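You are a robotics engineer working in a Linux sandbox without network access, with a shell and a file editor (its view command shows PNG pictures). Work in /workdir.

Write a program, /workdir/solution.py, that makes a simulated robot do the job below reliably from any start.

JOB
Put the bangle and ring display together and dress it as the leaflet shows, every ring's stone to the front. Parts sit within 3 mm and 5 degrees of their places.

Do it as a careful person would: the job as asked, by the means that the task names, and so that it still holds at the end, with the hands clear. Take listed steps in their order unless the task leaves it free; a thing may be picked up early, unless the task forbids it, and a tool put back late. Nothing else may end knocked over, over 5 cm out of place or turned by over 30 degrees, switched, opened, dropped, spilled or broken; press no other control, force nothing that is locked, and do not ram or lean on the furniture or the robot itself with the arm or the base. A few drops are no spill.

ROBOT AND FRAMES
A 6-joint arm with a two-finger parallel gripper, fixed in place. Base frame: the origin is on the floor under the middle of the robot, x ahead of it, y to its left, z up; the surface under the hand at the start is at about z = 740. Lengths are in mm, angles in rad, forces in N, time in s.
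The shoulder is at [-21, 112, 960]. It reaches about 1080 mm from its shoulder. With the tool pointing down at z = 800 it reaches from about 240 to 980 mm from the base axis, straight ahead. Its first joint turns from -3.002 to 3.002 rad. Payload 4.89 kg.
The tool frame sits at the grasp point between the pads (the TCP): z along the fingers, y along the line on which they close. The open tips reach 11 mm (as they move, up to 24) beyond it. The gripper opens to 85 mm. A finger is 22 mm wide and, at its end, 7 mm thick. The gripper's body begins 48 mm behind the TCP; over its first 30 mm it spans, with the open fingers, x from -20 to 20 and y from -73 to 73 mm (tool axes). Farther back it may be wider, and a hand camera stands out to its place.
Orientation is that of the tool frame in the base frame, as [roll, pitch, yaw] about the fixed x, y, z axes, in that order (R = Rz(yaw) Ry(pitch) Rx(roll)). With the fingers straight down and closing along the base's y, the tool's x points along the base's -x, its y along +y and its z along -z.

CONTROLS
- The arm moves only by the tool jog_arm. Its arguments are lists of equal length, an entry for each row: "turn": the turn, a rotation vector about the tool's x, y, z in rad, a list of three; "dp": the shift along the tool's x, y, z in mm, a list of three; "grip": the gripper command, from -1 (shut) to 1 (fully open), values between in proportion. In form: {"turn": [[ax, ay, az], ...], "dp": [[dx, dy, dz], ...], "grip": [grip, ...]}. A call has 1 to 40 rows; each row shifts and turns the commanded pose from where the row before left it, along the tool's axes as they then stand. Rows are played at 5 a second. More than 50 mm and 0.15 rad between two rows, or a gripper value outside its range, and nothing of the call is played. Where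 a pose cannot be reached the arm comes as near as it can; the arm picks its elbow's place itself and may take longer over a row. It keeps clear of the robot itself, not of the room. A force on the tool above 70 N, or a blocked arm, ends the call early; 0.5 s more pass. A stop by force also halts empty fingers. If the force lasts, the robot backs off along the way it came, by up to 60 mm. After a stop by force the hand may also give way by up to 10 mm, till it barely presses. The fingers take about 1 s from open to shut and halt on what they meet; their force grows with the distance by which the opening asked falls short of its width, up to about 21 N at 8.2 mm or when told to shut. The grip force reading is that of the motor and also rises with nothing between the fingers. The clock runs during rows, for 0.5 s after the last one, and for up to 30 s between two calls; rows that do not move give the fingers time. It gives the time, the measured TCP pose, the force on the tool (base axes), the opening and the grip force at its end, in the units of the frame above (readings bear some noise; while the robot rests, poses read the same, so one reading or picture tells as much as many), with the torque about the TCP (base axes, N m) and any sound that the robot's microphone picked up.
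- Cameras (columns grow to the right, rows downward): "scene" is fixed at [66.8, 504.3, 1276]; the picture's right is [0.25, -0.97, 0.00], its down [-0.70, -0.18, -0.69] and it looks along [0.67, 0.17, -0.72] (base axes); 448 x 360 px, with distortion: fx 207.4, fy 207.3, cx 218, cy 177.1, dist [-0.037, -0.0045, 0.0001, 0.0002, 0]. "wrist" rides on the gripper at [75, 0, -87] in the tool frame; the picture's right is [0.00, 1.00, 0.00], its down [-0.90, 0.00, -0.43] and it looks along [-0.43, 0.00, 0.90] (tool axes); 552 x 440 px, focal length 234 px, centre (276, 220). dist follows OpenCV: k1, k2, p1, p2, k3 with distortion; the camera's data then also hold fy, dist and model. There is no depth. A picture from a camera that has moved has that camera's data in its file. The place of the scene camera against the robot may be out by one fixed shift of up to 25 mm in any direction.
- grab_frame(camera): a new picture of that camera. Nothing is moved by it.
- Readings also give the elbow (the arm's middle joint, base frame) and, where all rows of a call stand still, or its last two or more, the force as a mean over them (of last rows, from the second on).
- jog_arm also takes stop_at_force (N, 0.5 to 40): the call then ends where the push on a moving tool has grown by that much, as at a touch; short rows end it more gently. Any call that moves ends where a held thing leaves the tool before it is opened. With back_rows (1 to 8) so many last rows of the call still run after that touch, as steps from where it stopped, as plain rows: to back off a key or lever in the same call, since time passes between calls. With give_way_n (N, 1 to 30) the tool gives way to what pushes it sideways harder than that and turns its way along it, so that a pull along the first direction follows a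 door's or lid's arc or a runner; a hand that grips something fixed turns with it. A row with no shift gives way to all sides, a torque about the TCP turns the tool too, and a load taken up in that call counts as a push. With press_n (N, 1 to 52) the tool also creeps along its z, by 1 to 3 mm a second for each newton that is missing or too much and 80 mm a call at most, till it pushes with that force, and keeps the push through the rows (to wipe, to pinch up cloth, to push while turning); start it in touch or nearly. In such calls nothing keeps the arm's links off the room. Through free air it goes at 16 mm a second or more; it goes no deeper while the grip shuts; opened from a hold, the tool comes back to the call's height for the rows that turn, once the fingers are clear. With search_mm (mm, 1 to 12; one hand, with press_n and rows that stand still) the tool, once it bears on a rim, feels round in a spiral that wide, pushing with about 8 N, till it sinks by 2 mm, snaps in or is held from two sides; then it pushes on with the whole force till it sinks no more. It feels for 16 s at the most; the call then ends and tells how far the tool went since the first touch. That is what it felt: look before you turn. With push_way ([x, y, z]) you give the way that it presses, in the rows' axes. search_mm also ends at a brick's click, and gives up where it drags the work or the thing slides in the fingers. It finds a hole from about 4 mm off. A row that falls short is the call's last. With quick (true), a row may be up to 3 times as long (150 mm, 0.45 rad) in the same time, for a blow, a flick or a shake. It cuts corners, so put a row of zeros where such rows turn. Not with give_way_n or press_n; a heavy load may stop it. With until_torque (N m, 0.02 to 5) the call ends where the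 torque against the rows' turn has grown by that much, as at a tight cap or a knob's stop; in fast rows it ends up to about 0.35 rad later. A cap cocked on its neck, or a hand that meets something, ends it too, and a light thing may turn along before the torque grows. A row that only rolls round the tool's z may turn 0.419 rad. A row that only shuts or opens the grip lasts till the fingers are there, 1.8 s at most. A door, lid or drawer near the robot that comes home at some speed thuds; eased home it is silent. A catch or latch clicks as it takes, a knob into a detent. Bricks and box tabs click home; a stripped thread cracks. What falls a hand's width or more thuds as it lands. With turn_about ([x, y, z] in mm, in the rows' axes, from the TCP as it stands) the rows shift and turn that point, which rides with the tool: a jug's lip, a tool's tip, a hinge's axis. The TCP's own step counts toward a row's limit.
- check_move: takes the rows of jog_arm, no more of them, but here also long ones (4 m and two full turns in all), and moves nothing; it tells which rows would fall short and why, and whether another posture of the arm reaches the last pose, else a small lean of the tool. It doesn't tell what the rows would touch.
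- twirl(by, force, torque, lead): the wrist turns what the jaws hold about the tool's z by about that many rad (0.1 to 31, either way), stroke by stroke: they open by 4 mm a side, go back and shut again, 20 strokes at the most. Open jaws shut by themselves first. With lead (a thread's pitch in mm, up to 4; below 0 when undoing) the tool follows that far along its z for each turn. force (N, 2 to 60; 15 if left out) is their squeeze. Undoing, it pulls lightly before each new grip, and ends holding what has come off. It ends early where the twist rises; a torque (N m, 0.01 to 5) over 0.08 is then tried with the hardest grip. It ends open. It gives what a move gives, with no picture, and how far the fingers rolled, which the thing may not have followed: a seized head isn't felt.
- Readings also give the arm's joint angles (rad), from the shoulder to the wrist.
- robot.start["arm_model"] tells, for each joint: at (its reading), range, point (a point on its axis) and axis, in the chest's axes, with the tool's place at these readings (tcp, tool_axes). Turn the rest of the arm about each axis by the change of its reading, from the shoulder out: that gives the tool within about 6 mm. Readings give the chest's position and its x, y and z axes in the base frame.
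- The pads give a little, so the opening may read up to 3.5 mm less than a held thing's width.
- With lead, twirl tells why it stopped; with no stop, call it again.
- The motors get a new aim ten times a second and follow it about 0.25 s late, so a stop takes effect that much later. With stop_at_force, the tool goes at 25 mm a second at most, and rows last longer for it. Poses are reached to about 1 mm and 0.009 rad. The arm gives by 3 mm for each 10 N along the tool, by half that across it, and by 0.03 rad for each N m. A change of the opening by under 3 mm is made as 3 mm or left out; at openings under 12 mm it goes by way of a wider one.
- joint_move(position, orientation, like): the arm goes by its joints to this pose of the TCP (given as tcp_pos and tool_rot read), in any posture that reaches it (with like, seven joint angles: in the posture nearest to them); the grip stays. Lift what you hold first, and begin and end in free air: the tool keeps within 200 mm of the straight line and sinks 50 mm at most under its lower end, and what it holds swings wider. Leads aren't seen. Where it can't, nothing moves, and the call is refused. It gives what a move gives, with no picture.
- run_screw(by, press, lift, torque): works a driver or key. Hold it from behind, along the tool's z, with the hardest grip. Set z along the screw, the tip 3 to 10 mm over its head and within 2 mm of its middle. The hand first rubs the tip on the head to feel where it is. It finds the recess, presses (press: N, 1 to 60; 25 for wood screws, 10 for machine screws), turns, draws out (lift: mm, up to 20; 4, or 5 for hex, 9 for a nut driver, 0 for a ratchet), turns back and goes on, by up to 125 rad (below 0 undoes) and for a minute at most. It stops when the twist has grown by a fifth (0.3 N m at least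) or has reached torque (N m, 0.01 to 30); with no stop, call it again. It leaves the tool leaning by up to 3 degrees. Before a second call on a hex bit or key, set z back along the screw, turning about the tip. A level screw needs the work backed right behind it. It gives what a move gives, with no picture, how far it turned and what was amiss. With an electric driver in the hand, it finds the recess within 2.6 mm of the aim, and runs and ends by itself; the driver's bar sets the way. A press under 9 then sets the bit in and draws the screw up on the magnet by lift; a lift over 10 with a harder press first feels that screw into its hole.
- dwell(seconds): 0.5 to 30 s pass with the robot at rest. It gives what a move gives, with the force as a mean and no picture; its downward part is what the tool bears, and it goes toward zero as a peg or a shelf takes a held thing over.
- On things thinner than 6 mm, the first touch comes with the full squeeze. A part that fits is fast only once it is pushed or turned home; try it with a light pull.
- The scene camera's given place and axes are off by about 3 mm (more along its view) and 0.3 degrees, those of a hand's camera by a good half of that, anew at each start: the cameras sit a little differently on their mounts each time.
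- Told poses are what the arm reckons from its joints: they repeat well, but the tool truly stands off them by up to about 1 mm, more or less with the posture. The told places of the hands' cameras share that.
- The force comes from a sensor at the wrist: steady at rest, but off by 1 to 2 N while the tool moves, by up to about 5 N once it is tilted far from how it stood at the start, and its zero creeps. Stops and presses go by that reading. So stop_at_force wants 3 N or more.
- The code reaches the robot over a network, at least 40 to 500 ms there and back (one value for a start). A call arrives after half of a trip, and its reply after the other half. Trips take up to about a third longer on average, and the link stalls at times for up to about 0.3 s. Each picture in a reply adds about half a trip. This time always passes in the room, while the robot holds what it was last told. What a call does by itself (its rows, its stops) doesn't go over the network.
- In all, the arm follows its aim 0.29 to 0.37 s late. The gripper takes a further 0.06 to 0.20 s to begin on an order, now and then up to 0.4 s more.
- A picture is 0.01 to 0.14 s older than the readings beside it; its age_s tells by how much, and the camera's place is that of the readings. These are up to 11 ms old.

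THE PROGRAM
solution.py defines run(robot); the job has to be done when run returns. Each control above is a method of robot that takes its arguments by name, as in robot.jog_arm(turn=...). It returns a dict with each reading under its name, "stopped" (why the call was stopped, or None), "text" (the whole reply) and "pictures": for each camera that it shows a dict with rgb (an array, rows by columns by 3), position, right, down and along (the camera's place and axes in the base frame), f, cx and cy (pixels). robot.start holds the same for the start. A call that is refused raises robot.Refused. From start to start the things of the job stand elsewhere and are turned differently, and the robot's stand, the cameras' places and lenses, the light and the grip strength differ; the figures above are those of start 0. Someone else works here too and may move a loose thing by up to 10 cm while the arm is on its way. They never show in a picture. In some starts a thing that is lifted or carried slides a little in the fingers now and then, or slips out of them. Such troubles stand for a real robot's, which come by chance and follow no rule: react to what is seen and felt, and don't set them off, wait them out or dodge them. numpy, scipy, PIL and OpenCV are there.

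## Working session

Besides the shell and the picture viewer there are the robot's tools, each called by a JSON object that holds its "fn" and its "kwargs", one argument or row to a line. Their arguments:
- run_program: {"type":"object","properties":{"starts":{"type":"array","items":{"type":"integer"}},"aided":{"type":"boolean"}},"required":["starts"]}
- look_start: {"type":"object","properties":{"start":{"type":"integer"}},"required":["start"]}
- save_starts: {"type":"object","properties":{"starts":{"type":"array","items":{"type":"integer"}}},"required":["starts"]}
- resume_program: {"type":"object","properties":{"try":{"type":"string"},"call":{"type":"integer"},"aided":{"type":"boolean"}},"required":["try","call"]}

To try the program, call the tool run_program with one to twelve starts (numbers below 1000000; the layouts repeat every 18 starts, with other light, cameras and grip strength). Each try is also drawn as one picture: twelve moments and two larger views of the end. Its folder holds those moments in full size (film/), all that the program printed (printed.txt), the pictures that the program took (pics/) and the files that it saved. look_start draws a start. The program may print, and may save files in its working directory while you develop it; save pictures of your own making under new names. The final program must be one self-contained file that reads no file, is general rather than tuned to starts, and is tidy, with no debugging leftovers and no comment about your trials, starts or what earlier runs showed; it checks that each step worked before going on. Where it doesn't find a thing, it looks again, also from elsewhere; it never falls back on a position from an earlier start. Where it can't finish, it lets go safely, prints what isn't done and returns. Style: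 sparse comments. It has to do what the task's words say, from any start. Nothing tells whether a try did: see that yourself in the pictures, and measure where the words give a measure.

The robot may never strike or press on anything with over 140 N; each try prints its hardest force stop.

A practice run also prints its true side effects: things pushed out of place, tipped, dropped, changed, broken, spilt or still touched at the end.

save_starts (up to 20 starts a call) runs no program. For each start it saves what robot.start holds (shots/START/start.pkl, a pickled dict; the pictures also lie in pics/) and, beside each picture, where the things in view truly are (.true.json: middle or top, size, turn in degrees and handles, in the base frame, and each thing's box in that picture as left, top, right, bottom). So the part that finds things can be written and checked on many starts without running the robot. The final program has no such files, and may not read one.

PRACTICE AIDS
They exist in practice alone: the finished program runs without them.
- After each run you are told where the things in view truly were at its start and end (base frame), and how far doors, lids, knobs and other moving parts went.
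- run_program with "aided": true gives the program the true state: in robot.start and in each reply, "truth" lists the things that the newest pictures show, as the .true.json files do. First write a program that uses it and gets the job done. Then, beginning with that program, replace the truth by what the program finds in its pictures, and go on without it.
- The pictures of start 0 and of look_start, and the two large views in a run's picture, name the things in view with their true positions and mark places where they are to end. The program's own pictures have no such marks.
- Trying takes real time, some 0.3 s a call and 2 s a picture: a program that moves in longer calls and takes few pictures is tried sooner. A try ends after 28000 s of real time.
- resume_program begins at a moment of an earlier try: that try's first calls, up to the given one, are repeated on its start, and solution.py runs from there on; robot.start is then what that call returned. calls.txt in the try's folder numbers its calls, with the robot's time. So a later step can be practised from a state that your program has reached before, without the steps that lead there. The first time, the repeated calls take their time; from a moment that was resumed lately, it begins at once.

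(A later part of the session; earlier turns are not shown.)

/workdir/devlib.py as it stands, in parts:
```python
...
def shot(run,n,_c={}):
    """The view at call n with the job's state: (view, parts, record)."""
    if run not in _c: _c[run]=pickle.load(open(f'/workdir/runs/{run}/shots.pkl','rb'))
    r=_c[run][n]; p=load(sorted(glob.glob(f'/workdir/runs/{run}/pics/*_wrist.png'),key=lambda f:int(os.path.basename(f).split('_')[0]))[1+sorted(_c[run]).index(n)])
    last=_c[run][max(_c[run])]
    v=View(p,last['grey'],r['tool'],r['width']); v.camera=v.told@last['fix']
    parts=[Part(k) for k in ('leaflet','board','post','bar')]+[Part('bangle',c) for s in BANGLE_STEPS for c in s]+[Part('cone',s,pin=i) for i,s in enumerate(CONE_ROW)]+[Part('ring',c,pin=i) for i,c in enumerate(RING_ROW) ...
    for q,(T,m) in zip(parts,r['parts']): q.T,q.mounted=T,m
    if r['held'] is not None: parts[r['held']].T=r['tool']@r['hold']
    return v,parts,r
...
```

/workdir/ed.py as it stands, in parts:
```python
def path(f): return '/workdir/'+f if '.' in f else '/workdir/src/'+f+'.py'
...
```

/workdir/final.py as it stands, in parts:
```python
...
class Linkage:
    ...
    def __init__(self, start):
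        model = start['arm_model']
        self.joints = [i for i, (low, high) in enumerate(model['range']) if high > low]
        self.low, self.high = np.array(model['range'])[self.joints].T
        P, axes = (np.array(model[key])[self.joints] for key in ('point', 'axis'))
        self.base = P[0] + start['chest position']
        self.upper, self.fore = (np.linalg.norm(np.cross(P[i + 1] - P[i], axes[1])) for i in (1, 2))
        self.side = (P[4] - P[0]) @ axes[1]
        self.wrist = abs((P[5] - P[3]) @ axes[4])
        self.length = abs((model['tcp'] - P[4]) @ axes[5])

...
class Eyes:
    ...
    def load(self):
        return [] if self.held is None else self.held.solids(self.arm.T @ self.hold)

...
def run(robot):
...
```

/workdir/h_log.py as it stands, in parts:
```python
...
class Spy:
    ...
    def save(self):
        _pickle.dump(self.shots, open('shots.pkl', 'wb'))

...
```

{"fn": "run_program", "kwargs": {
  "starts": [71,54,55,56]
}}

```text
start 71: the program ran to its end; ended at 1015 s after 514 calls; force stops 0; side effects: none; picture: runs/043_start71/film.png
truly, at the start (base frame, mm): display board middle [667.0, 294.0, 761.0], turned -90.0 degrees; square post middle [743.0, 588.0, 754.0], turned 21.0 degrees; bangle bar middle [891.0, 419.0, 763.0], turned -117.0 degrees; jade bangle middle [785.0, 68.0, 747.0], turned -114.0 degrees; gilt bangle middle [672.0, -44.0, 747.0], turned -90.0 degrees; carnelian bangle middle [787.0, -65.0, 747.0], turned -97.0 degrees; lapis bangle middle [663.0, 83.0, 747.0], turned -95.0 degrees; short ring cone middle [521.0, 223.0, 766.0], turned -104.0 degrees; orange enamel ring middle [524.0, -8.0, 744.0], turned -87.0 degrees; medium ring cone middle [430.0, 484.0, 774.0], turned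 -5.0 degrees; blue enamel ring middle [466.0, 179.0, 744.0], turned -128.0 degrees; tall ring cone middle [530.0, 506.0, 782.0], turned -100.0 degrees; purple enamel ring middle [802.0, 214.0, 744.0], turned -7.0 degrees; medium ring cone middle [932.0, 631.0, 774.0], turned -149.0 degrees; green enamel ring middle [507.0, 127.0, 744.0], turned -112.0 degrees; short ring cone middle [547.0, 641.0, 766.0], turned 49.0 degrees
truly, at the end (base frame, mm): display board middle [667.0, 294.0, 761.0], turned -90.0 degrees; square post middle [717.0, 294.0, 830.0], turned 90.0 degrees; bangle bar middle [717.0, 294.0, 913.0], turned -90.0 degrees; jade bangle middle [717.0, 390.0, 903.0], turned -180.0 degrees; gilt bangle middle [717.0, 348.0, 902.0], turned -180.0 degrees; carnelian bangle middle [717.0, 239.0, 902.0], turned -179.0 degrees; lapis bangle middle [717.0, 197.0, 903.0], turned 1.0 degrees; short ring cone middle [619.0, 181.0, 796.0], turned -164.0 degrees; orange enamel ring middle [615.0, 405.0, 804.0], turned -91.0 degrees; medium ring cone middle [618.0, 349.0, 804.0], turned -154.0 degrees; blue enamel ring middle [615.0, 349.0, 810.0], turned -91.0 degrees; tall ring cone middle [619.0, 293.0, 812.0], turned 96.0 degrees; purple enamel ring middle [616.0, 293.0, 817.0], turned -90.0 degrees; medium ring cone middle [619.0, 237.0, 804.0], turned 88.0 degrees; green enamel ring middle [616.0, 237.0, 810.0], turned -90.0 degrees; short ring cone middle [618.0, 405.0, 796.0], turned 153.0 degrees
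The display is built and dressed.

start 54: the program ran to its end; ended at 1271 s after 631 calls; force stops 0; side effects: none; picture: runs/043_start54/film.png
truly, at the start (base frame, mm): display board middle [330.0, 456.0, 761.0], turned -138.0 degrees; square post middle [317.0, 760.0, 754.0], turned 48.0 degrees; bangle bar middle [393.0, 778.0, 763.0], turned -46.0 degrees; jade bangle middle [552.0, 451.0, 747.0], turned -50.0 degrees; gilt bangle middle [711.0, 245.0, 747.0], turned -64.0 degrees; carnelian bangle middle [773.0, 343.0, 747.0], turned -38.0 degrees; lapis bangle middle [677.0, 413.0, 747.0], turned -65.0 degrees; short ring cone middle [227.0, 537.0, 766.0], turned -99.0 degrees; orange enamel ring middle [535.0, 131.0, 744.0], turned -37.0 degrees; medium ring cone middle [258.0, 602.0, 774.0], turned -91.0 degrees; blue enamel ring middle [520.0, 317.0, 744.0], turned -106.0 degrees; tall ring cone middle [234.0, 752.0, 782.0], turned -119.0 degrees; purple enamel ring middle [623.0, 526.0, 744.0], turned 27.0 degrees; medium ring cone middle [520.0, 773.0, 774.0], turned 103.0 degrees; green enamel ring middle [586.0, 356.0, 744.0], turned -25.0 degrees; short ring cone middle [565.0, 613.0, 766.0], turned -18.0 degrees
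truly, at the end (base frame, mm): display board middle [329.0, 453.0, 761.0], turned -138.0 degrees; square post middle [363.0, 416.0, 830.0], turned 42.0 degrees; bangle bar middle [363.0, 416.0, 913.0], turned 42.0 degrees; jade bangle middle [435.0, 480.0, 903.0], turned -48.0 degrees; gilt bangle middle [403.0, 452.0, 903.0], turned -48.0 degrees; carnelian bangle middle [322.0, 380.0, 903.0], turned 132.0 degrees; lapis bangle middle [291.0, 352.0, 903.0], turned 132.0 degrees; short ring cone middle [380.0, 563.0, 796.0], turned 124.0 degrees; orange enamel ring middle [378.0, 566.0, 804.0], turned -138.0 degrees; medium ring cone middle [338.0, 526.0, 804.0], turned 71.0 degrees; blue enamel ring middle [336.0, 529.0, 810.0], turned -138.0 degrees; tall ring cone middle [297.0, 488.0, 812.0], turned 43.0 degrees; purple enamel ring middle [295.0, 491.0, 817.0], turned -138.0 degrees; medium ring cone middle [255.0, 451.0, 804.0], turned -35.0 degrees; green enamel ring middle [253.0, 453.0, 810.0], turned -138.0 degrees; short ring cone middle [214.0, 414.0, 796.0], turned -148.0 degrees
short cone: the short cone does not go in
The display is built and dressed.

start 55: the program ran to its end; ended at 1145 s after 517 calls; force stops 0; side effects: none; picture: runs/043_start55/film.png
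truly, at the start (base frame, mm): display board middle [377.0, 512.0, 761.0], turned -45.0 degrees; square post middle [294.0, 810.0, 754.0], turned 29.0 degrees; bangle bar middle [484.0, 788.0, 763.0], turned 136.0 degrees; jade bangle middle [622.0, 489.0, 747.0], turned -50.0 degrees; gilt bangle middle [663.0, 298.0, 747.0], turned -22.0 degrees; carnelian bangle middle [733.0, 408.0, 747.0], turned -48.0 degrees; lapis bangle middle [556.0, 379.0, 747.0], turned -37.0 degrees; short ring cone middle [163.0, 591.0, 766.0], turned -69.0 degrees; orange enamel ring middle [448.0, 172.0, 744.0], turned 128.0 degrees; medium ring cone middle [437.0, 721.0, 774.0], turned 37.0 degrees; blue enamel ring middle [344.0, 288.0, 744.0], turned 36.0 degrees; tall ring cone middle [186.0, 782.0, 782.0], turned -114.0 degrees; purple enamel ring middle [546.0, 611.0, 744.0], turned -78.0 degrees; medium ring cone middle [210.0, 658.0, 774.0], turned -41.0 degrees; green enamel ring middle [512.0, 270.0, 744.0], turned -41.0 degrees; short ring cone middle [235.0, 428.0, 766.0], turned 49.0 degrees
truly, at the end (base frame, mm): display board middle [377.0, 512.0, 761.0], turned -45.0 degrees; square post middle [412.0, 548.0, 830.0], turned 135.0 degrees; bangle bar middle [412.0, 548.0, 913.0], turned 135.0 degrees; jade bangle middle [344.0, 615.0, 902.0], turned -135.0 degrees; gilt bangle middle [373.0, 586.0, 902.0], turned -134.0 degrees; carnelian bangle middle [452.0, 509.0, 903.0], turned 46.0 degrees; lapis bangle middle [481.0, 480.0, 903.0], turned 45.0 degrees; short ring cone middle [423.0, 399.0, 796.0], turned 156.0 degrees; orange enamel ring middle [262.0, 554.0, 804.0], turned -45.0 degrees; medium ring cone middle [304.0, 517.0, 804.0], turned -156.0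 degrees; blue enamel ring middle [301.0, 515.0, 810.0], turned -47.0 degrees; tall ring cone middle [343.0, 478.0, 812.0], turned 160.0 degrees; purple enamel ring middle [341.0, 476.0, 816.0], turned -45.0 degrees; medium ring cone middle [383.0, 439.0, 804.0], turned -161.0 degrees; green enamel ring middle [381.0, 436.0, 810.0], turned -46.0 degrees; short ring cone middle [264.0, 557.0, 796.0], turned 81.0 degrees
red bangle: the red bangle is not where it was
The display is built and dressed.

start 56: the program ran to its end; ended at 1198 s after 531 calls; force stops 0; side effects: none; picture: runs/043_start56/film.png
truly, at the start (base frame, mm): display board middle [365.0, 446.0, 761.0], turned -52.0 degrees; square post middle [252.0, 710.0, 754.0], turned 36.0 degrees; bangle bar middle [459.0, 785.0, 763.0], turned 121.0 degrees; jade bangle middle [638.0, 393.0, 747.0], turned -50.0 degrees; gilt bangle middle [661.0, 244.0, 747.0], turned -41.0 degrees; carnelian bangle middle [716.0, 323.0, 747.0], turned -45.0 degrees; lapis bangle middle [555.0, 317.0, 747.0], turned -46.0 degrees; short ring cone middle [409.0, 683.0, 766.0], turned 170.0 degrees; orange enamel ring middle [472.0, 136.0, 744.0], turned 3.0 degrees; medium ring cone middle [202.0, 608.0, 774.0], turned 152.0 degrees; blue enamel ring middle [347.0, 220.0, 744.0], turned 1.0 degrees; tall ring cone middle [258.0, 853.0, 782.0], turned -127.0 degrees; purple enamel ring middle [537.0, 593.0, 744.0], turned 60.0 degrees; medium ring cone middle [44.0, 730.0, 774.0], turned 54.0 degrees; green enamel ring middle [456.0, 221.0, 744.0], turned -78.0 degrees; short ring cone middle [481.0, 624.0, 766.0], turned -22.0 degrees
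truly, at the end (base frame, mm): display board middle [365.0, 446.0, 761.0], turned -52.0 degrees; square post middle [404.0, 477.0, 830.0], turned 128.0 degrees; bangle bar middle [404.0, 477.0, 913.0], turned 129.0 degrees; jade bangle middle [344.0, 552.0, 903.0], turned -141.0 degrees; gilt bangle middle [371.0, 518.0, 903.0], turned -142.0 degrees; carnelian bangle middle [438.0, 434.0, 902.0], turned -141.0 degrees; lapis bangle middle [464.0, 401.0, 902.0], turned 39.0 degrees; short ring cone middle [397.0, 328.0, 796.0], turned 0.0 degrees; orange enamel ring middle [255.0, 501.0, 804.0], turned -51.0 degrees; medium ring cone middle [292.0, 460.0, 804.0], turned -6.0 degrees; blue enamel ring middle [290.0, 458.0, 810.0], turned -51.0 degrees; tall ring cone middle [327.0, 415.0, 812.0], turned 167.0 degrees; purple enamel ring middle [324.0, 413.0, 817.0], turned -52.0 degrees; medium ring cone middle [362.0, 372.0, 804.0], turned -58.0 degrees; green enamel ring middle [359.0, 370.0, 810.0], turned -52.0 degrees; short ring cone middle [257.0, 504.0, 796.0], turned 2.0 degrees
The display is built and dressed.
```

```bash
cd /workdir && ls runs/043_start71 runs/043_start71/film; cat runs/043_start54/printed.txt; head -5 runs/043_start54/calls.txt
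```

```text
runs/043_start71:
calls.txt
film
film.png
pics
printed.txt
solution.py

runs/043_start71/film:
00_0s.png
01_34s.png
02_84s.png
03_111s.png
04_189s.png
05_237s.png
06_334s.png
07_416s.png
08_578s.png
09_718s.png
10_939s.png
11_1015s.png
short cone: the short cone does not go in
The display is built and dressed.
1 1.7 s jog_arm
2 5.8 s jog_arm
3 5.9 s grab_frame
4 10.0 s jog_arm
5 10.2 s grab_frame
```

View /workdir/runs/043_start71/film.png

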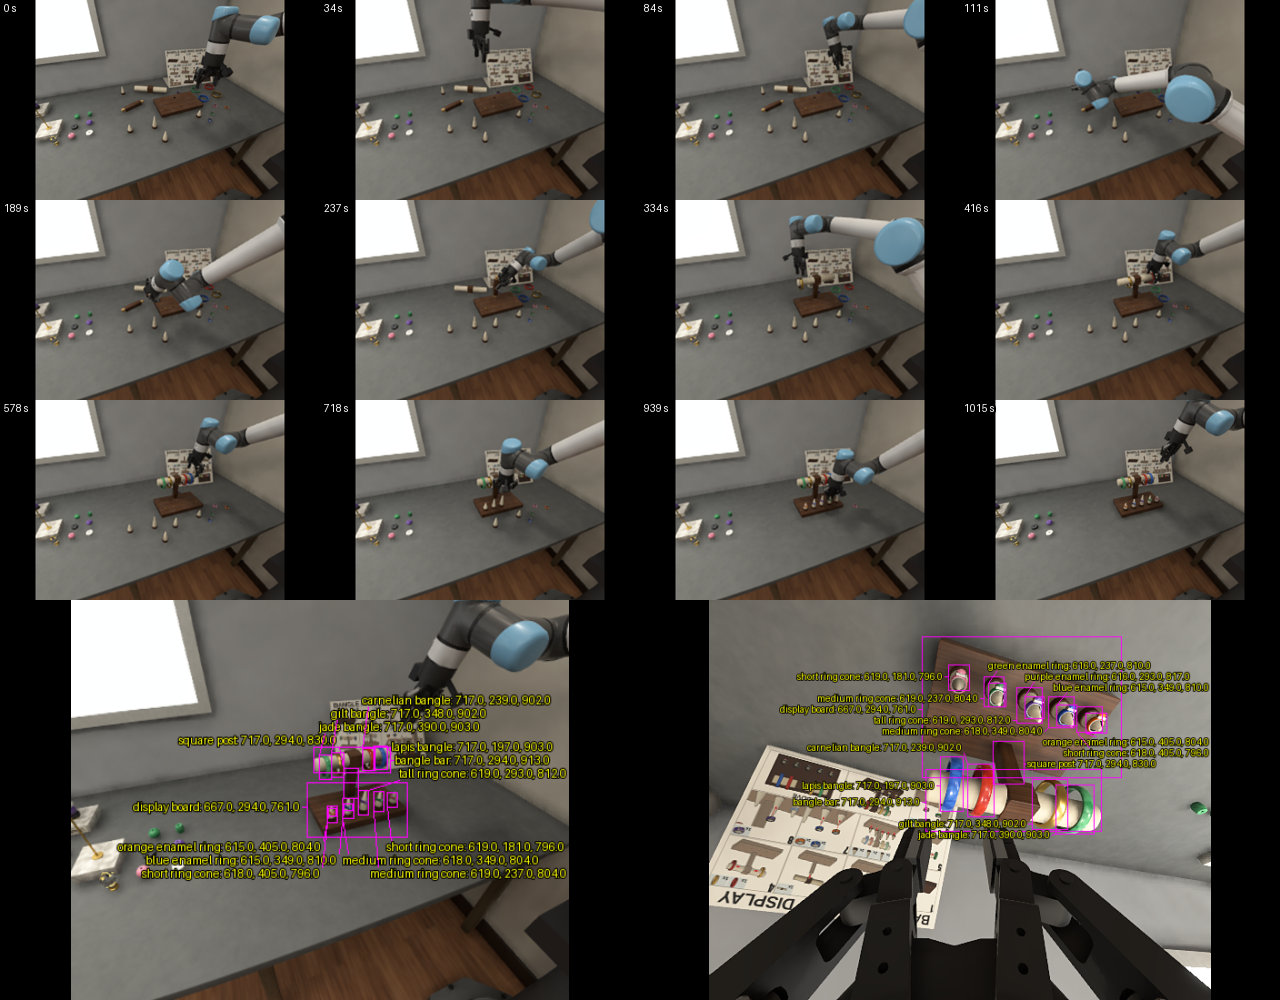

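```bash
cd /workdir && ls runs/043_start71/pics | tail -12; tail -30 runs/043_start71/calls.txt; sed -n 1,400p src/j_run.py
```

```text
553_wrist.json
553_wrist.png
555_wrist.json
555_wrist.png
557_wrist.json
557_wrist.png
559_wrist.json
559_wrist.png
561_wrist.json
561_wrist.png
563_wrist.json
563_wrist.png
485 966.4 s jog_arm
486 966.4 s grab_frame
487 966.9 s grab_frame
488 968.4 s jog_arm
489 971.4 s jog_arm
490 972.5 s jog_arm
491 974.2 s jog_arm
492 977.0 s jog_arm
493 977.1 s grab_frame
494 979.0 s jog_arm
495 979.0 s grab_frame
496 984.4 s jog_arm
497 984.5 s grab_frame
498 986.7 s jog_arm
499 986.8 s grab_frame
500 989.1 s jog_arm
501 989.2 s grab_frame
502 991.8 s jog_arm
503 991.9 s grab_frame
504 996.5 s jog_arm
505 996.6 s grab_frame
506 1000.3 s jog_arm
507 1000.3 s grab_frame
508 1004.3 s jog_arm
509 1004.3 s grab_frame
510 1008.1 s jog_arm
511 1008.2 s grab_frame
512 1011.9 s jog_arm
513 1011.9 s grab_frame
514 1015.0 s jog_arm


def run(robot):
    job = Job(robot)
    try:
        job.build()
        print('The display is built and dressed.')
    except (Trouble, robot.Refused) as why:
        print(f'Stopping: {why}.')
        job.give_up()
```

```bash
cd /workdir && cat runs/043_start71/pics/563_wrist.json; cat > chk.py <<'EOF'
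"""chk.py RUN_start bx by yaw ... : crops of the five cone tops from the last pictures of a try."""
import sys, json, glob, os, numpy as np, cv2
from PIL import Image
def rowfor(run, bx, by, yaw):
    fs = sorted(glob.glob(f'runs/{run}/pics/*_wrist.png'), key=lambda p:int(os.path.basename(p).split('_')[0]))[-14:]
    c, s = np.cos(np.radians(yaw)), np.sin(np.radians(yaw))
    out = []
    for x, z in zip((-112,-56,0,56,112),(804,810,817,810,804)):
        P = np.array([bx + c*x + s*48, by + s*x - c*48, z])
        cands = []
        for f in fs[3:]:
            j = json.load(open(f[:-4]+'.json'))
            d = P - np.array(j['position'])
            zc = d @ np.array(j['along'])
            F = j.get('f', j.get('fx'))
            u = j['cx'] + F*(d @ np.array(j['right']))/zc; v = j['cy'] + F*(d @ np.array(j['down']))/zc
            if zc > 0 and 40 < u < 512 and 40 < v < 270:
                front = -d @ np.array([s,-c,0]) / np.linalg.norm(d)
                cands.append((zc, f, u, v, F, front))
        cands.sort()
        pick = cands[:1] + sorted(cands[1:], key=lambda t:-t[5])[:1]
        ims = []
        for zc, f, u, v, F, _ in pick:
            im = np.array(Image.open(f).convert('RGB'))
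            k = 124/(56*F/zc)
            M = np.array([[k,0,62-k*u],[0,k,62-k*v]])
            ims.append(cv2.warpAffine(im, M, (124,124), flags=cv2.INTER_CUBIC))
        while len(ims) < 2: ims.append(np.zeros((124,124,3),np.uint8))
        out.append(np.hstack(ims))
    row = np.ascontiguousarray(np.hstack(out))
    cv2.putText(row, run[-7:], (2,12), 0, .45, (255,255,0), 1)
    return row
a = sys.argv[1:]
Image.fromarray(np.vstack([rowfor(a[i], *map(float, a[i+1:i+4])) for i in range(0,len(a),4)])).save('v/chk.png')
EOF
python chk.py 043_start71 667 294 -90 043_start54 329 453 -138 043_start55 377 512 -45 043_start56 365 446 -52
cat > tru.py <<'EOF'
"""paste the 'at the end' line on stdin: errors against the leaflet in the board frame"""
import sys, re, numpy as np
for line in sys.stdin:
    T = [(n.strip(), np.array(eval(p)), float(t)) for n,p,t in re.findall(r'([a-z ]+) middle (\[[^\]]*\]), turned (-?[\d.]+)', line)]
    if not T: continue
    b = [t for t in T if 'board' in t[0]][0]; y = np.radians(b[2]); R = np.array([[np.cos(y),-np.sin(y),0],[np.sin(y),np.cos(y),0],[0,0,1]])
    G = {'post':[(0,50,830)],'bar':[(0,50,913)],'jade':[(-97,50,902.5)],'gilt':[(-54,50,902.5)],'carnelian':[(54,50,902.5)],'lapis':[(97,50,902.5)],
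     'short':[(-112,-48,796),(112,-48,796)],'medium':[(-56,-48,804),(56,-48,804)],'tall':[(0,-48,812)],
     'orange':[(-112,-51.9,804)],'blue':[(-56,-51.9,810)],'purple':[(0,-51.9,817)],'green':[(56,-51.9,810)],'pink':[(112,-51.9,804)]}
    o = []
    for n,p,t in T:
        k = [k for k in G if k in n.split()]
        if not k: continue
        q = R.T @ (p - b[1]*[1,1,0]); e = min(np.linalg.norm(q-g) for g in G[k[0]])
        m = 90 if 'post' in n else 180
        a = (t - b[2] + (90 if 'bangle' in n and 'bar' not in n else 0) + m/2) % m - m/2
        o.append(f"{k[0]} {e:.1f}" + ('' if 'cone' in n else f"/{a:.0f}") )
    print('; '.join(o))
EOF
python tru.py <<'EOF'
display board middle [667.0, 294.0, 761.0], turned -90.0 degrees; square post middle [717.0, 294.0, 830.0], turned 90.0 degrees; bangle bar middle [717.0, 294.0, 913.0], turned -90.0 degrees; jade bangle middle [717.0, 390.0, 903.0], turned -180.0 degrees; gilt bangle middle [717.0, 348.0, 902.0], turned -180.0 degrees; carnelian bangle middle [717.0, 239.0, 902.0], turned -179.0 degrees; lapis bangle middle [717.0, 197.0, 903.0], turned 1.0 degrees; short ring cone middle [619.0, 181.0, 796.0], turned -164.0 degrees; orange enamel ring middle [615.0, 405.0, 804.0], turned -91.0 degrees; medium ring cone middle [618.0, 349.0, 804.0], turned -154.0 degrees; blue enamel ring middle [615.0, 349.0, 810.0], turned -91.0 degrees; tall ring cone middle [619.0, 293.0, 812.0], turned 96.0 degrees; purple enamel ring middle [616.0, 293.0, 817.0], turned -90.0 degrees; medium ring cone middle [619.0, 237.0, 804.0], turned 88.0 degrees; green enamel ring middle [616.0, 237.0, 810.0], turned -90.0 degrees; short ring cone middle [618.0, 405.0, 796.0], turned 153.0 degrees
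display board middle [329.0, 453.0, 761.0], turned -138.0 degrees; square post middle [363.0, 416.0, 830.0], turned 42.0 degrees; bangle bar middle [363.0, 416.0, 913.0], turned 42.0 degrees; jade bangle middle [435.0, 480.0, 903.0], turned -48.0 degrees; gilt bangle middle [403.0, 452.0, 903.0], turned -48.0 degrees; carnelian bangle middle [322.0, 380.0, 903.0], turned 132.0 degrees; lapis bangle middle [291.0, 352.0, 903.0], turned 132.0 degrees; short ring cone middle [380.0, 563.0, 796.0], turned 124.0 degrees; orange enamel ring middle [378.0, 566.0, 804.0], turned -138.0 degrees; medium ring cone middle [338.0, 526.0, 804.0], turned 71.0 degrees; blue enamel ring middle [336.0, 529.0, 810.0], turned -138.0 degrees; tall ring cone middle [297.0, 488.0, 812.0], turned 43.0 degrees; purple enamel ring middle [295.0, 491.0, 817.0], turned -138.0 degrees; medium ring cone middle [255.0, 451.0, 804.0], turned -35.0 degrees; green enamel ring middle [253.0, 453.0, 810.0], turned -138.0 degrees; short ring cone middle [214.0, 414.0, 796.0], turned -148.0 degrees
display board middle [377.0, 512.0, 761.0], turned -45.0 degrees; square post middle [412.0, 548.0, 830.0], turned 135.0 degrees; bangle bar middle [412.0, 548.0, 913.0], turned 135.0 degrees; jade bangle middle [344.0, 615.0, 902.0], turned -135.0 degrees; gilt bangle middle [373.0, 586.0, 902.0], turned -134.0 degrees; carnelian bangle middle [452.0, 509.0, 903.0], turned 46.0 degrees; lapis bangle middle [481.0, 480.0, 903.0], turned 45.0 degrees; short ring cone middle [423.0, 399.0, 796.0], turned 156.0 degrees; orange enamel ring middle [262.0, 554.0, 804.0], turned -45.0 degrees; medium ring cone middle [304.0, 517.0, 804.0], turned -156.0 degrees; blue enamel ring middle [301.0, 515.0, 810.0], turned -47.0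 degrees; tall ring cone middle [343.0, 478.0, 812.0], turned 160.0 degrees; purple enamel ring middle [341.0, 476.0, 816.0], turned -45.0 degrees; medium ring cone middle [383.0, 439.0, 804.0], turned -161.0 degrees; green enamel ring middle [381.0, 436.0, 810.0], turned -46.0 degrees; short ring cone middle [264.0, 557.0, 796.0], turned 81.0 degrees
display board middle [365.0, 446.0, 761.0], turned -52.0 degrees; square post middle [404.0, 477.0, 830.0], turned 128.0 degrees; bangle bar middle [404.0, 477.0, 913.0], turned 129.0 degrees; jade bangle middle [344.0, 552.0, 903.0], turned -141.0 degrees; gilt bangle middle [371.0, 518.0, 903.0], turned -142.0 degrees; carnelian bangle middle [438.0, 434.0, 902.0], turned -141.0 degrees; lapis bangle middle [464.0, 401.0, 902.0], turned 39.0 degrees; short ring cone middle [397.0, 328.0, 796.0], turned 0.0 degrees; orange enamel ring middle [255.0, 501.0, 804.0], turned -51.0 degrees; medium ring cone middle [292.0, 460.0, 804.0], turned -6.0 degrees; blue enamel ring middle [290.0, 458.0, 810.0], turned -51.0 degrees; tall ring cone middle [327.0, 415.0, 812.0], turned 167.0 degrees; purple enamel ring middle [324.0, 413.0, 817.0], turned -52.0 degrees; medium ring cone middle [362.0, 372.0, 804.0], turned -58.0 degrees; green enamel ring middle [359.0, 370.0, 810.0], turned -52.0 degrees; short ring cone middle [257.0, 504.0, 796.0], turned 2.0 degrees
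EOF
```

```text
{"position": [525.7, 157.0, 928.9], "right": [-0.2641, 0.9645, -0.0034], "down": [0.6766, 0.1877, 0.7121], "along": [0.6875, 0.1857, -0.7021], "f": 233.8, "cx": 276.0, "cy": 220.0, "age_s": 0.042}post 0.0/0; bar 0.0/0; jade 1.1/0; gilt 0.5/0; carnelian 1.1/1; lapis 0.5/1; short 1.0; orange 1.0/-1; medium 1.4; blue 1.0/-1; tall 1.0; purple 1.3/0; medium 1.0; green 1.3/0; short 1.4
post 0.6/0; bar 0.6/0; jade 1.0/0; gilt 0.6/0; carnelian 0.7/0; lapis 1.3/0; short 0.6; orange 0.7/0; medium 0.5; blue 0.1/0; tall 0.7; purple 0.9/0; medium 0.3; green 1.2/0; short 0.4
post 0.7/0; bar 0.7/0; jade 1.1/0; gilt 1.4/1; carnelian 1.6/1; lapis 1.3/0; short 0.8; orange 1.0/0; medium 0.8; blue 0.3/-2; tall 0.1; purple 1.4/0; medium 0.6; green 1.1/-1; short 0.3
post 0.5/0; bar 0.5/1; jade 1.5/1; gilt 1.4/0; carnelian 0.7/1; lapis 0.8/1; short 0.9; orange 1.3/1; medium 0.9; blue 0.4/1; tall 1.5; purple 1.1/0; medium 0.5; green 0.4/0; short 1.4
```

View /workdir/v/chk.png

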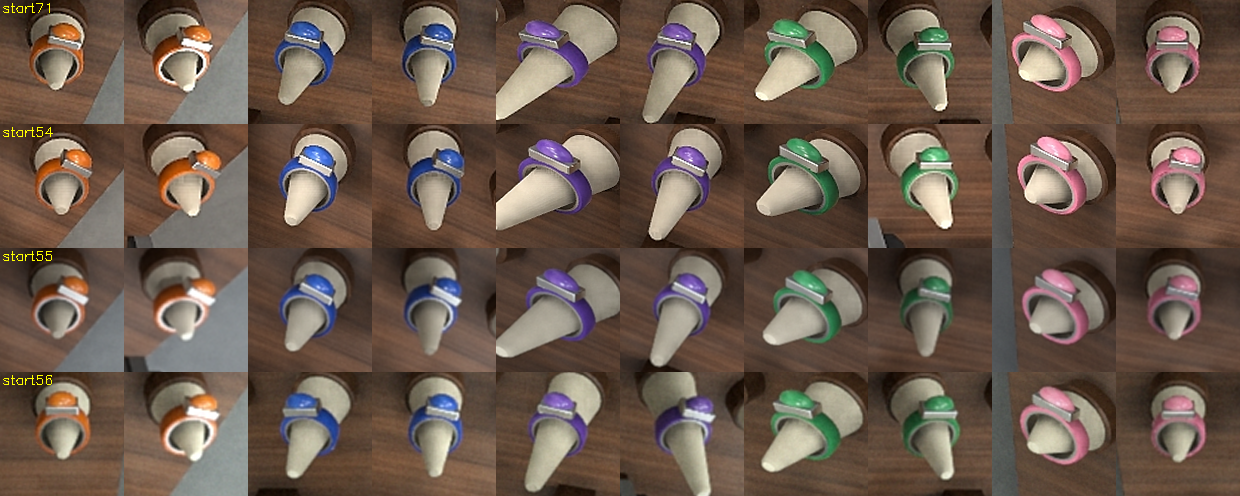

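{"fn": "run_program", "kwargs": {
  "starts": [57,58,59,60]
}}

```text
start 57: the program ran to its end; ended at 1055 s after 503 calls; force stops 0; side effects: none; picture: runs/044_start57/film.png
truly, at the start (base frame, mm): display board middle [423.0, 440.0, 761.0], turned -45.0 degrees; square post middle [249.0, 699.0, 754.0], turned 30.0 degrees; bangle bar middle [534.0, 633.0, 763.0], turned -84.0 degrees; jade bangle middle [686.0, 375.0, 747.0], turned -54.0 degrees; gilt bangle middle [693.0, 212.0, 747.0], turned -62.0 degrees; carnelian bangle middle [762.0, 295.0, 747.0], turned -43.0 degrees; lapis bangle middle [614.0, 282.0, 747.0], turned -57.0 degrees; short ring cone middle [336.0, 256.0, 766.0], turned 74.0 degrees; orange enamel ring middle [702.0, 103.0, 744.0], turned -4.0 degrees; medium ring cone middle [398.0, 814.0, 774.0], turned 97.0 degrees; blue enamel ring middle [397.0, 205.0, 744.0], turned -99.0 degrees; tall ring cone middle [71.0, 627.0, 782.0], turned 111.0 degrees; purple enamel ring middle [608.0, 507.0, 744.0], turned 138.0 degrees; medium ring cone middle [266.0, 558.0, 774.0], turned -28.0 degrees; green enamel ring middle [509.0, 209.0, 744.0], turned -63.0 degrees; short ring cone middle [191.0, 490.0, 766.0], turned 104.0 degrees
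truly, at the end (base frame, mm): display board middle [424.0, 439.0, 761.0], turned -45.0 degrees; square post middle [459.0, 475.0, 830.0], turned 135.0 degrees; bangle bar middle [459.0, 475.0, 913.0], turned -45.0 degrees; jade bangle middle [390.0, 543.0, 902.0], turned -135.0 degrees; gilt bangle middle [420.0, 514.0, 903.0], turned -134.0 degrees; carnelian bangle middle [498.0, 436.0, 903.0], turned -135.0 degrees; lapis bangle middle [528.0, 407.0, 902.0], turned 45.0 degrees; short ring cone middle [310.0, 484.0, 796.0], turned 134.0 degrees; orange enamel ring middle [308.0, 481.0, 804.0], turned -43.0 degrees; medium ring cone middle [430.0, 365.0, 804.0], turned 53.0 degrees; blue enamel ring middle [348.0, 442.0, 810.0], turned -45.0 degrees; tall ring cone middle [390.0, 405.0, 812.0], turned -8.0 degrees; purple enamel ring middle [387.0, 403.0, 817.0], turned -46.0 degrees; medium ring cone middle [350.0, 444.0, 804.0], turned -178.0 degrees; green enamel ring middle [427.0, 363.0, 810.0], turned -44.0 degrees; short ring cone middle [469.0, 326.0, 796.0], turned -46.0 degrees
The display is built and dressed.

start 58: the program ran to its end; ended at 1080 s after 531 calls; force stops 0; side effects: none; picture: runs/044_start58/film.png
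truly, at the start (base frame, mm): display board middle [533.0, -547.0, 761.0], turned -132.0 degrees; square post middle [756.0, -402.0, 754.0], turned -76.0 degrees; bangle bar middle [916.0, -514.0, 763.0], turned 52.0 degrees; jade bangle middle [455.0, -792.0, 747.0], turned -122.0 degrees; gilt bangle middle [299.0, -816.0, 747.0], turned -124.0 degrees; carnelian bangle middle [403.0, -910.0, 747.0], turned -134.0 degrees; lapis bangle middle [364.0, -731.0, 747.0], turned -129.0 degrees; short ring cone middle [634.0, -286.0, 766.0], turned 98.0 degrees; orange enamel ring middle [196.0, -694.0, 744.0], turned -77.0 degrees; medium ring cone middle [425.0, -344.0, 774.0], turned -59.0 degrees; blue enamel ring middle [313.0, -577.0, 744.0], turned 164.0 degrees; tall ring cone middle [868.0, -245.0, 782.0], turned 64.0 degrees; purple enamel ring middle [582.0, -702.0, 744.0], turned 63.0 degrees; medium ring cone middle [738.0, -280.0, 774.0], turned -4.0 degrees; green enamel ring middle [290.0, -644.0, 744.0], turned -177.0 degrees; short ring cone middle [448.0, -418.0, 766.0], turned -99.0 degrees
truly, at the end (base frame, mm): display board middle [532.0, -547.0, 761.0], turned -132.0 degrees; square post middle [569.0, -580.0, 830.0], turned -133.0 degrees; bangle bar middle [569.0, -580.0, 913.0], turned 47.0 degrees; jade bangle middle [635.0, -509.0, 903.0], turned -42.0 degrees; gilt bangle middle [606.0, -540.0, 903.0], turned -43.0 degrees; carnelian bangle middle [532.0, -621.0, 902.0], turned 138.0 degrees; lapis bangle middle [503.0, -652.0, 903.0], turned 137.0 degrees; short ring cone middle [421.0, -598.0, 796.0], turned -49.0 degrees; orange enamel ring middle [569.0, -429.0, 804.0], turned -132.0 degrees; medium ring cone middle [534.0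, -473.0, 804.0], turned 154.0 degrees; blue enamel ring middle [531.0, -471.0, 811.0], turned -132.0 degrees; tall ring cone middle [496.0, -515.0, 812.0], turned 7.0 degrees; purple enamel ring middle [493.0, -512.0, 817.0], turned -132.0 degrees; medium ring cone middle [458.0, -556.0, 804.0], turned -106.0 degrees; green enamel ring middle [456.0, -554.0, 810.0], turned -133.0 degrees; short ring cone middle [571.0, -431.0, 796.0], turned -51.0 degrees
The display is built and dressed.

start 59: the program ran to its end; ended at 1125 s after 538 calls; force stops 0; side effects: none; picture: runs/044_start59/film.png
truly, at the start (base frame, mm): display board middle [292.0, 414.0, 761.0], turned 56.0 degrees; square post middle [119.0, 717.0, 754.0], turned 65.0 degrees; bangle bar middle [471.0, 692.0, 763.0], turned 12.0 degrees; jade bangle middle [644.0, 455.0, 747.0], turned -60.0 degrees; gilt bangle middle [608.0, 277.0, 747.0], turned -132.0 degrees; carnelian bangle middle [728.0, 304.0, 747.0], turned -66.0 degrees; lapis bangle middle [562.0, 377.0, 747.0], turned -45.0 degrees; short ring cone middle [72.0, 477.0, 766.0], turned 166.0 degrees; orange enamel ring middle [494.0, 98.0, 744.0], turned -9.0 degrees; medium ring cone middle [115.0, 554.0, 774.0], turned 52.0 degrees; blue enamel ring middle [435.0, 261.0, 744.0], turned -46.0 degrees; tall ring cone middle [53.0, 681.0, 782.0], turned 45.0 degrees; purple enamel ring middle [482.0, 398.0, 744.0], turned 27.0 degrees; medium ring cone middle [246.0, 581.0, 774.0], turned 107.0 degrees; green enamel ring middle [499.0, 336.0, 744.0], turned -156.0 degrees; short ring cone middle [194.0, 527.0, 766.0], turned 20.0 degrees
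truly, at the end (base frame, mm): display board middle [290.0, 414.0, 761.0], turned 56.0 degrees; square post middle [249.0, 442.0, 830.0], turned 146.0 degrees; bangle bar middle [249.0, 441.0, 913.0], turned -124.0 degrees; jade bangle middle [194.0, 360.0, 902.0], turned 146.0 degrees; gilt bangle middle [218.0, 396.0, 903.0], turned -34.0 degrees; carnelian bangle middle [279.0, 487.0, 903.0], turned 146.0 degrees; lapis bangle middle [302.0, 522.0, 903.0], turned 146.0 degrees; short ring cone middle [392.0, 480.0, 796.0], turned 11.0 degrees; orange enamel ring middle [270.0, 292.0, 804.0], turned 54.0 degrees; medium ring cone middle [361.0, 434.0, 804.0], turned -101.0 degrees; blue enamel ring middle [302.0, 339.0, 810.0], turned 56.0 degrees; tall ring cone middle [330.0, 387.0, 812.0], turned 15.0 degrees; purple enamel ring middle [333.0, 385.0, 817.0], turned 56.0 degrees; medium ring cone middle [299.0, 340.0, 804.0], turned 13.0 degrees; green enamel ring middle [364.0, 432.0, 810.0], turned 58.0 degrees; short ring cone middle [268.0, 294.0, 796.0], turned -89.0 degrees
tall cone: the arm was stopped: stopped in row 12: the held thing left the tool; the commanded pose is now the measured one
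The display is built and dressed.

start 60: the program ran to its end; ended at 1048 s after 494 calls; force stops 0; side effects: none; picture: runs/044_start60/film.png
truly, at the start (base frame, mm): display board middle [393.0, 534.0, 761.0], turned -44.0 degrees; square post middle [287.0, 827.0, 754.0], turned 51.0 degrees; bangle bar middle [389.0, 911.0, 763.0], turned -53.0 degrees; jade bangle middle [656.0, 455.0, 747.0], turned -42.0 degrees; gilt bangle middle [680.0, 294.0, 747.0], turned -37.0 degrees; carnelian bangle middle [728.0, 392.0, 747.0], turned -45.0 degrees; lapis bangle middle [570.0, 383.0, 747.0], turned -44.0 degrees; short ring cone middle [184.0, 905.0, 766.0], turned 156.0 degrees; orange enamel ring middle [577.0, 197.0, 744.0], turned -28.0 degrees; medium ring cone middle [241.0, 725.0, 774.0], turned -151.0 degrees; blue enamel ring middle [444.0, 287.0, 744.0], turned -114.0 degrees; tall ring cone middle [241.0, 435.0, 782.0], turned 3.0 degrees; purple enamel ring middle [590.0, 557.0, 744.0], turned 3.0 degrees; medium ring cone middle [147.0, 733.0, 774.0], turned -11.0 degrees; green enamel ring middle [345.0, 288.0, 744.0], turned -174.0 degrees; short ring cone middle [181.0, 637.0, 766.0], turned -168.0 degrees
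truly, at the end (base frame, mm): display board middle [391.0, 533.0, 761.0], turned -44.0 degrees; square post middle [426.0, 569.0, 830.0], turned 136.0 degrees; bangle bar middle [426.0, 569.0, 913.0], turned 136.0 degrees; jade bangle middle [356.0, 636.0, 902.0], turned -134.0 degrees; gilt bangle middle [386.0, 607.0, 903.0], turned -133.0 degrees; carnelian bangle middle [465.0, 532.0, 903.0], turned -134.0 degrees; lapis bangle middle [496.0, 502.0, 903.0], turned 45.0 degrees; short ring cone middle [438.0, 420.0, 796.0], turned -129.0 degrees; orange enamel ring middle [275.0, 574.0, 804.0], turned -43.0 degrees; medium ring cone middle [317.0, 537.0, 804.0], turned 31.0 degrees; blue enamel ring middle [315.0, 535.0, 810.0], turned -45.0 degrees; tall ring cone middle [358.0, 498.0, 812.0], turned -157.0 degrees; purple enamel ring middle [356.0, 496.0, 817.0], turned -43.0 degrees; medium ring cone middle [398.0, 459.0, 804.0], turned -115.0 degrees; green enamel ring middle [396.0, 457.0, 810.0], turned -45.0 degrees; short ring cone middle [278.0, 577.0, 796.0], turned -62.0 degrees
The display is built and dressed.
```

```bash
cd /workdir
python chk.py 044_start57 424 439 -45 044_start58 532 -547 -132 044_start59 290 414 56 044_start60 391 533 -44
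python tru.py <<'EOF'
display board middle [424.0, 439.0, 761.0], turned -45.0 degrees; square post middle [459.0, 475.0, 830.0], turned 135.0 degrees; bangle bar middle [459.0, 475.0, 913.0], turned -45.0 degrees; jade bangle middle [390.0, 543.0, 902.0], turned -135.0 degrees; gilt bangle middle [420.0, 514.0, 903.0], turned -134.0 degrees; carnelian bangle middle [498.0, 436.0, 903.0], turned -135.0 degrees; lapis bangle middle [528.0, 407.0, 902.0], turned 45.0 degrees; short ring cone middle [310.0, 484.0, 796.0], turned 134.0 degrees; orange enamel ring middle [308.0, 481.0, 804.0], turned -43.0 degrees; medium ring cone middle [430.0, 365.0, 804.0], turned 53.0 degrees; blue enamel ring middle [348.0, 442.0, 810.0], turned -45.0 degrees; tall ring cone middle [390.0, 405.0, 812.0], turned -8.0 degrees; purple enamel ring middle [387.0, 403.0, 817.0], turned -46.0 degrees; medium ring cone middle [350.0, 444.0, 804.0], turned -178.0 degrees; green enamel ring middle [427.0, 363.0, 810.0], turned -44.0 degrees; short ring cone middle [469.0, 326.0, 796.0], turned -46.0 degrees
display board middle [532.0, -547.0, 761.0], turned -132.0 degrees; square post middle [569.0, -580.0, 830.0], turned -133.0 degrees; bangle bar middle [569.0, -580.0, 913.0], turned 47.0 degrees; jade bangle middle [635.0, -509.0, 903.0], turned -42.0 degrees; gilt bangle middle [606.0, -540.0, 903.0], turned -43.0 degrees; carnelian bangle middle [532.0, -621.0, 902.0], turned 138.0 degrees; lapis bangle middle [503.0, -652.0, 903.0], turned 137.0 degrees; short ring cone middle [421.0, -598.0, 796.0], turned -49.0 degrees; orange enamel ring middle [569.0, -429.0, 804.0], turned -132.0 degrees; medium ring cone middle [534.0, -473.0, 804.0], turned 154.0 degrees; blue enamel ring middle [531.0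, -471.0, 811.0], turned -132.0 degrees; tall ring cone middle [496.0, -515.0, 812.0], turned 7.0 degrees; purple enamel ring middle [493.0, -512.0, 817.0], turned -132.0 degrees; medium ring cone middle [458.0, -556.0, 804.0], turned -106.0 degrees; green enamel ring middle [456.0, -554.0, 810.0], turned -133.0 degrees; short ring cone middle [571.0, -431.0, 796.0], turned -51.0 degrees
display board middle [290.0, 414.0, 761.0], turned 56.0 degrees; square post middle [249.0, 442.0, 830.0], turned 146.0 degrees; bangle bar middle [249.0, 441.0, 913.0], turned -124.0 degrees; jade bangle middle [194.0, 360.0, 902.0], turned 146.0 degrees; gilt bangle middle [218.0, 396.0, 903.0], turned -34.0 degrees; carnelian bangle middle [279.0, 487.0, 903.0], turned 146.0 degrees; lapis bangle middle [302.0, 522.0, 903.0], turned 146.0 degrees; short ring cone middle [392.0, 480.0, 796.0], turned 11.0 degrees; orange enamel ring middle [270.0, 292.0, 804.0], turned 54.0 degrees; medium ring cone middle [361.0, 434.0, 804.0], turned -101.0 degrees; blue enamel ring middle [302.0, 339.0, 810.0], turned 56.0 degrees; tall ring cone middle [330.0, 387.0, 812.0], turned 15.0 degrees; purple enamel ring middle [333.0, 385.0, 817.0], turned 56.0 degrees; medium ring cone middle [299.0, 340.0, 804.0], turned 13.0 degrees; green enamel ring middle [364.0, 432.0, 810.0], turned 58.0 degrees; short ring cone middle [268.0, 294.0, 796.0], turned -89.0 degrees
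display board middle [391.0, 533.0, 761.0], turned -44.0 degrees; square post middle [426.0, 569.0, 830.0], turned 136.0 degrees; bangle bar middle [426.0, 569.0, 913.0], turned 136.0 degrees; jade bangle middle [356.0, 636.0, 902.0], turned -134.0 degrees; gilt bangle middle [386.0, 607.0, 903.0], turned -133.0 degrees; carnelian bangle middle [465.0, 532.0, 903.0], turned -134.0 degrees; lapis bangle middle [496.0, 502.0, 903.0], turned 45.0 degrees; short ring cone middle [438.0, 420.0, 796.0], turned -129.0 degrees; orange enamel ring middle [275.0, 574.0, 804.0], turned -43.0 degrees; medium ring cone middle [317.0, 537.0, 804.0], turned 31.0 degrees; blue enamel ring middle [315.0, 535.0, 810.0], turned -45.0 degrees; tall ring cone middle [358.0, 498.0, 812.0], turned -157.0 degrees; purple enamel ring middle [356.0, 496.0, 817.0], turned -43.0 degrees; medium ring cone middle [398.0, 459.0, 804.0], turned -115.0 degrees; green enamel ring middle [396.0, 457.0, 810.0], turned -45.0 degrees; short ring cone middle [278.0, 577.0, 796.0], turned -62.0 degrees
EOF
```

```text
post 0.7/0; bar 0.7/0; jade 0.9/0; gilt 1.9/1; carnelian 0.7/0; lapis 1.3/0; short 0.9; orange 0.5/2; medium 0.6; blue 0.3/0; tall 0.1; purple 0.8/-1; medium 0.8; green 0.3/1; short 0.3
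post 0.5/-1; bar 0.5/-1; jade 1.2/0; gilt 0.9/-1; carnelian 1.2/0; lapis 1.5/-1; short 0.4; orange 0.6/0; medium 0.3; blue 1.1/0; tall 0.3; purple 0.5/0; medium 1.0; green 0.1/-1; short 0.7
post 0.5/0; bar 1.1/0; jade 1.7/0; gilt 1.3/0; carnelian 0.6/0; lapis 1.0/0; short 0.4; orange 0.4/-2; medium 0.4; blue 0.5/0; tall 0.3; purple 0.0/0; medium 0.9; green 0.7/2; short 0.9
post 0.3/0; bar 0.3/0; jade 0.6/0; gilt 1.1/1; carnelian 0.9/0; lapis 0.8/-1; short 0.7; orange 0.8/1; medium 0.5; blue 0.5/-1; tall 0.6; purple 1.1/1; medium 0.6; green 0.8/-1; short 1.2
```

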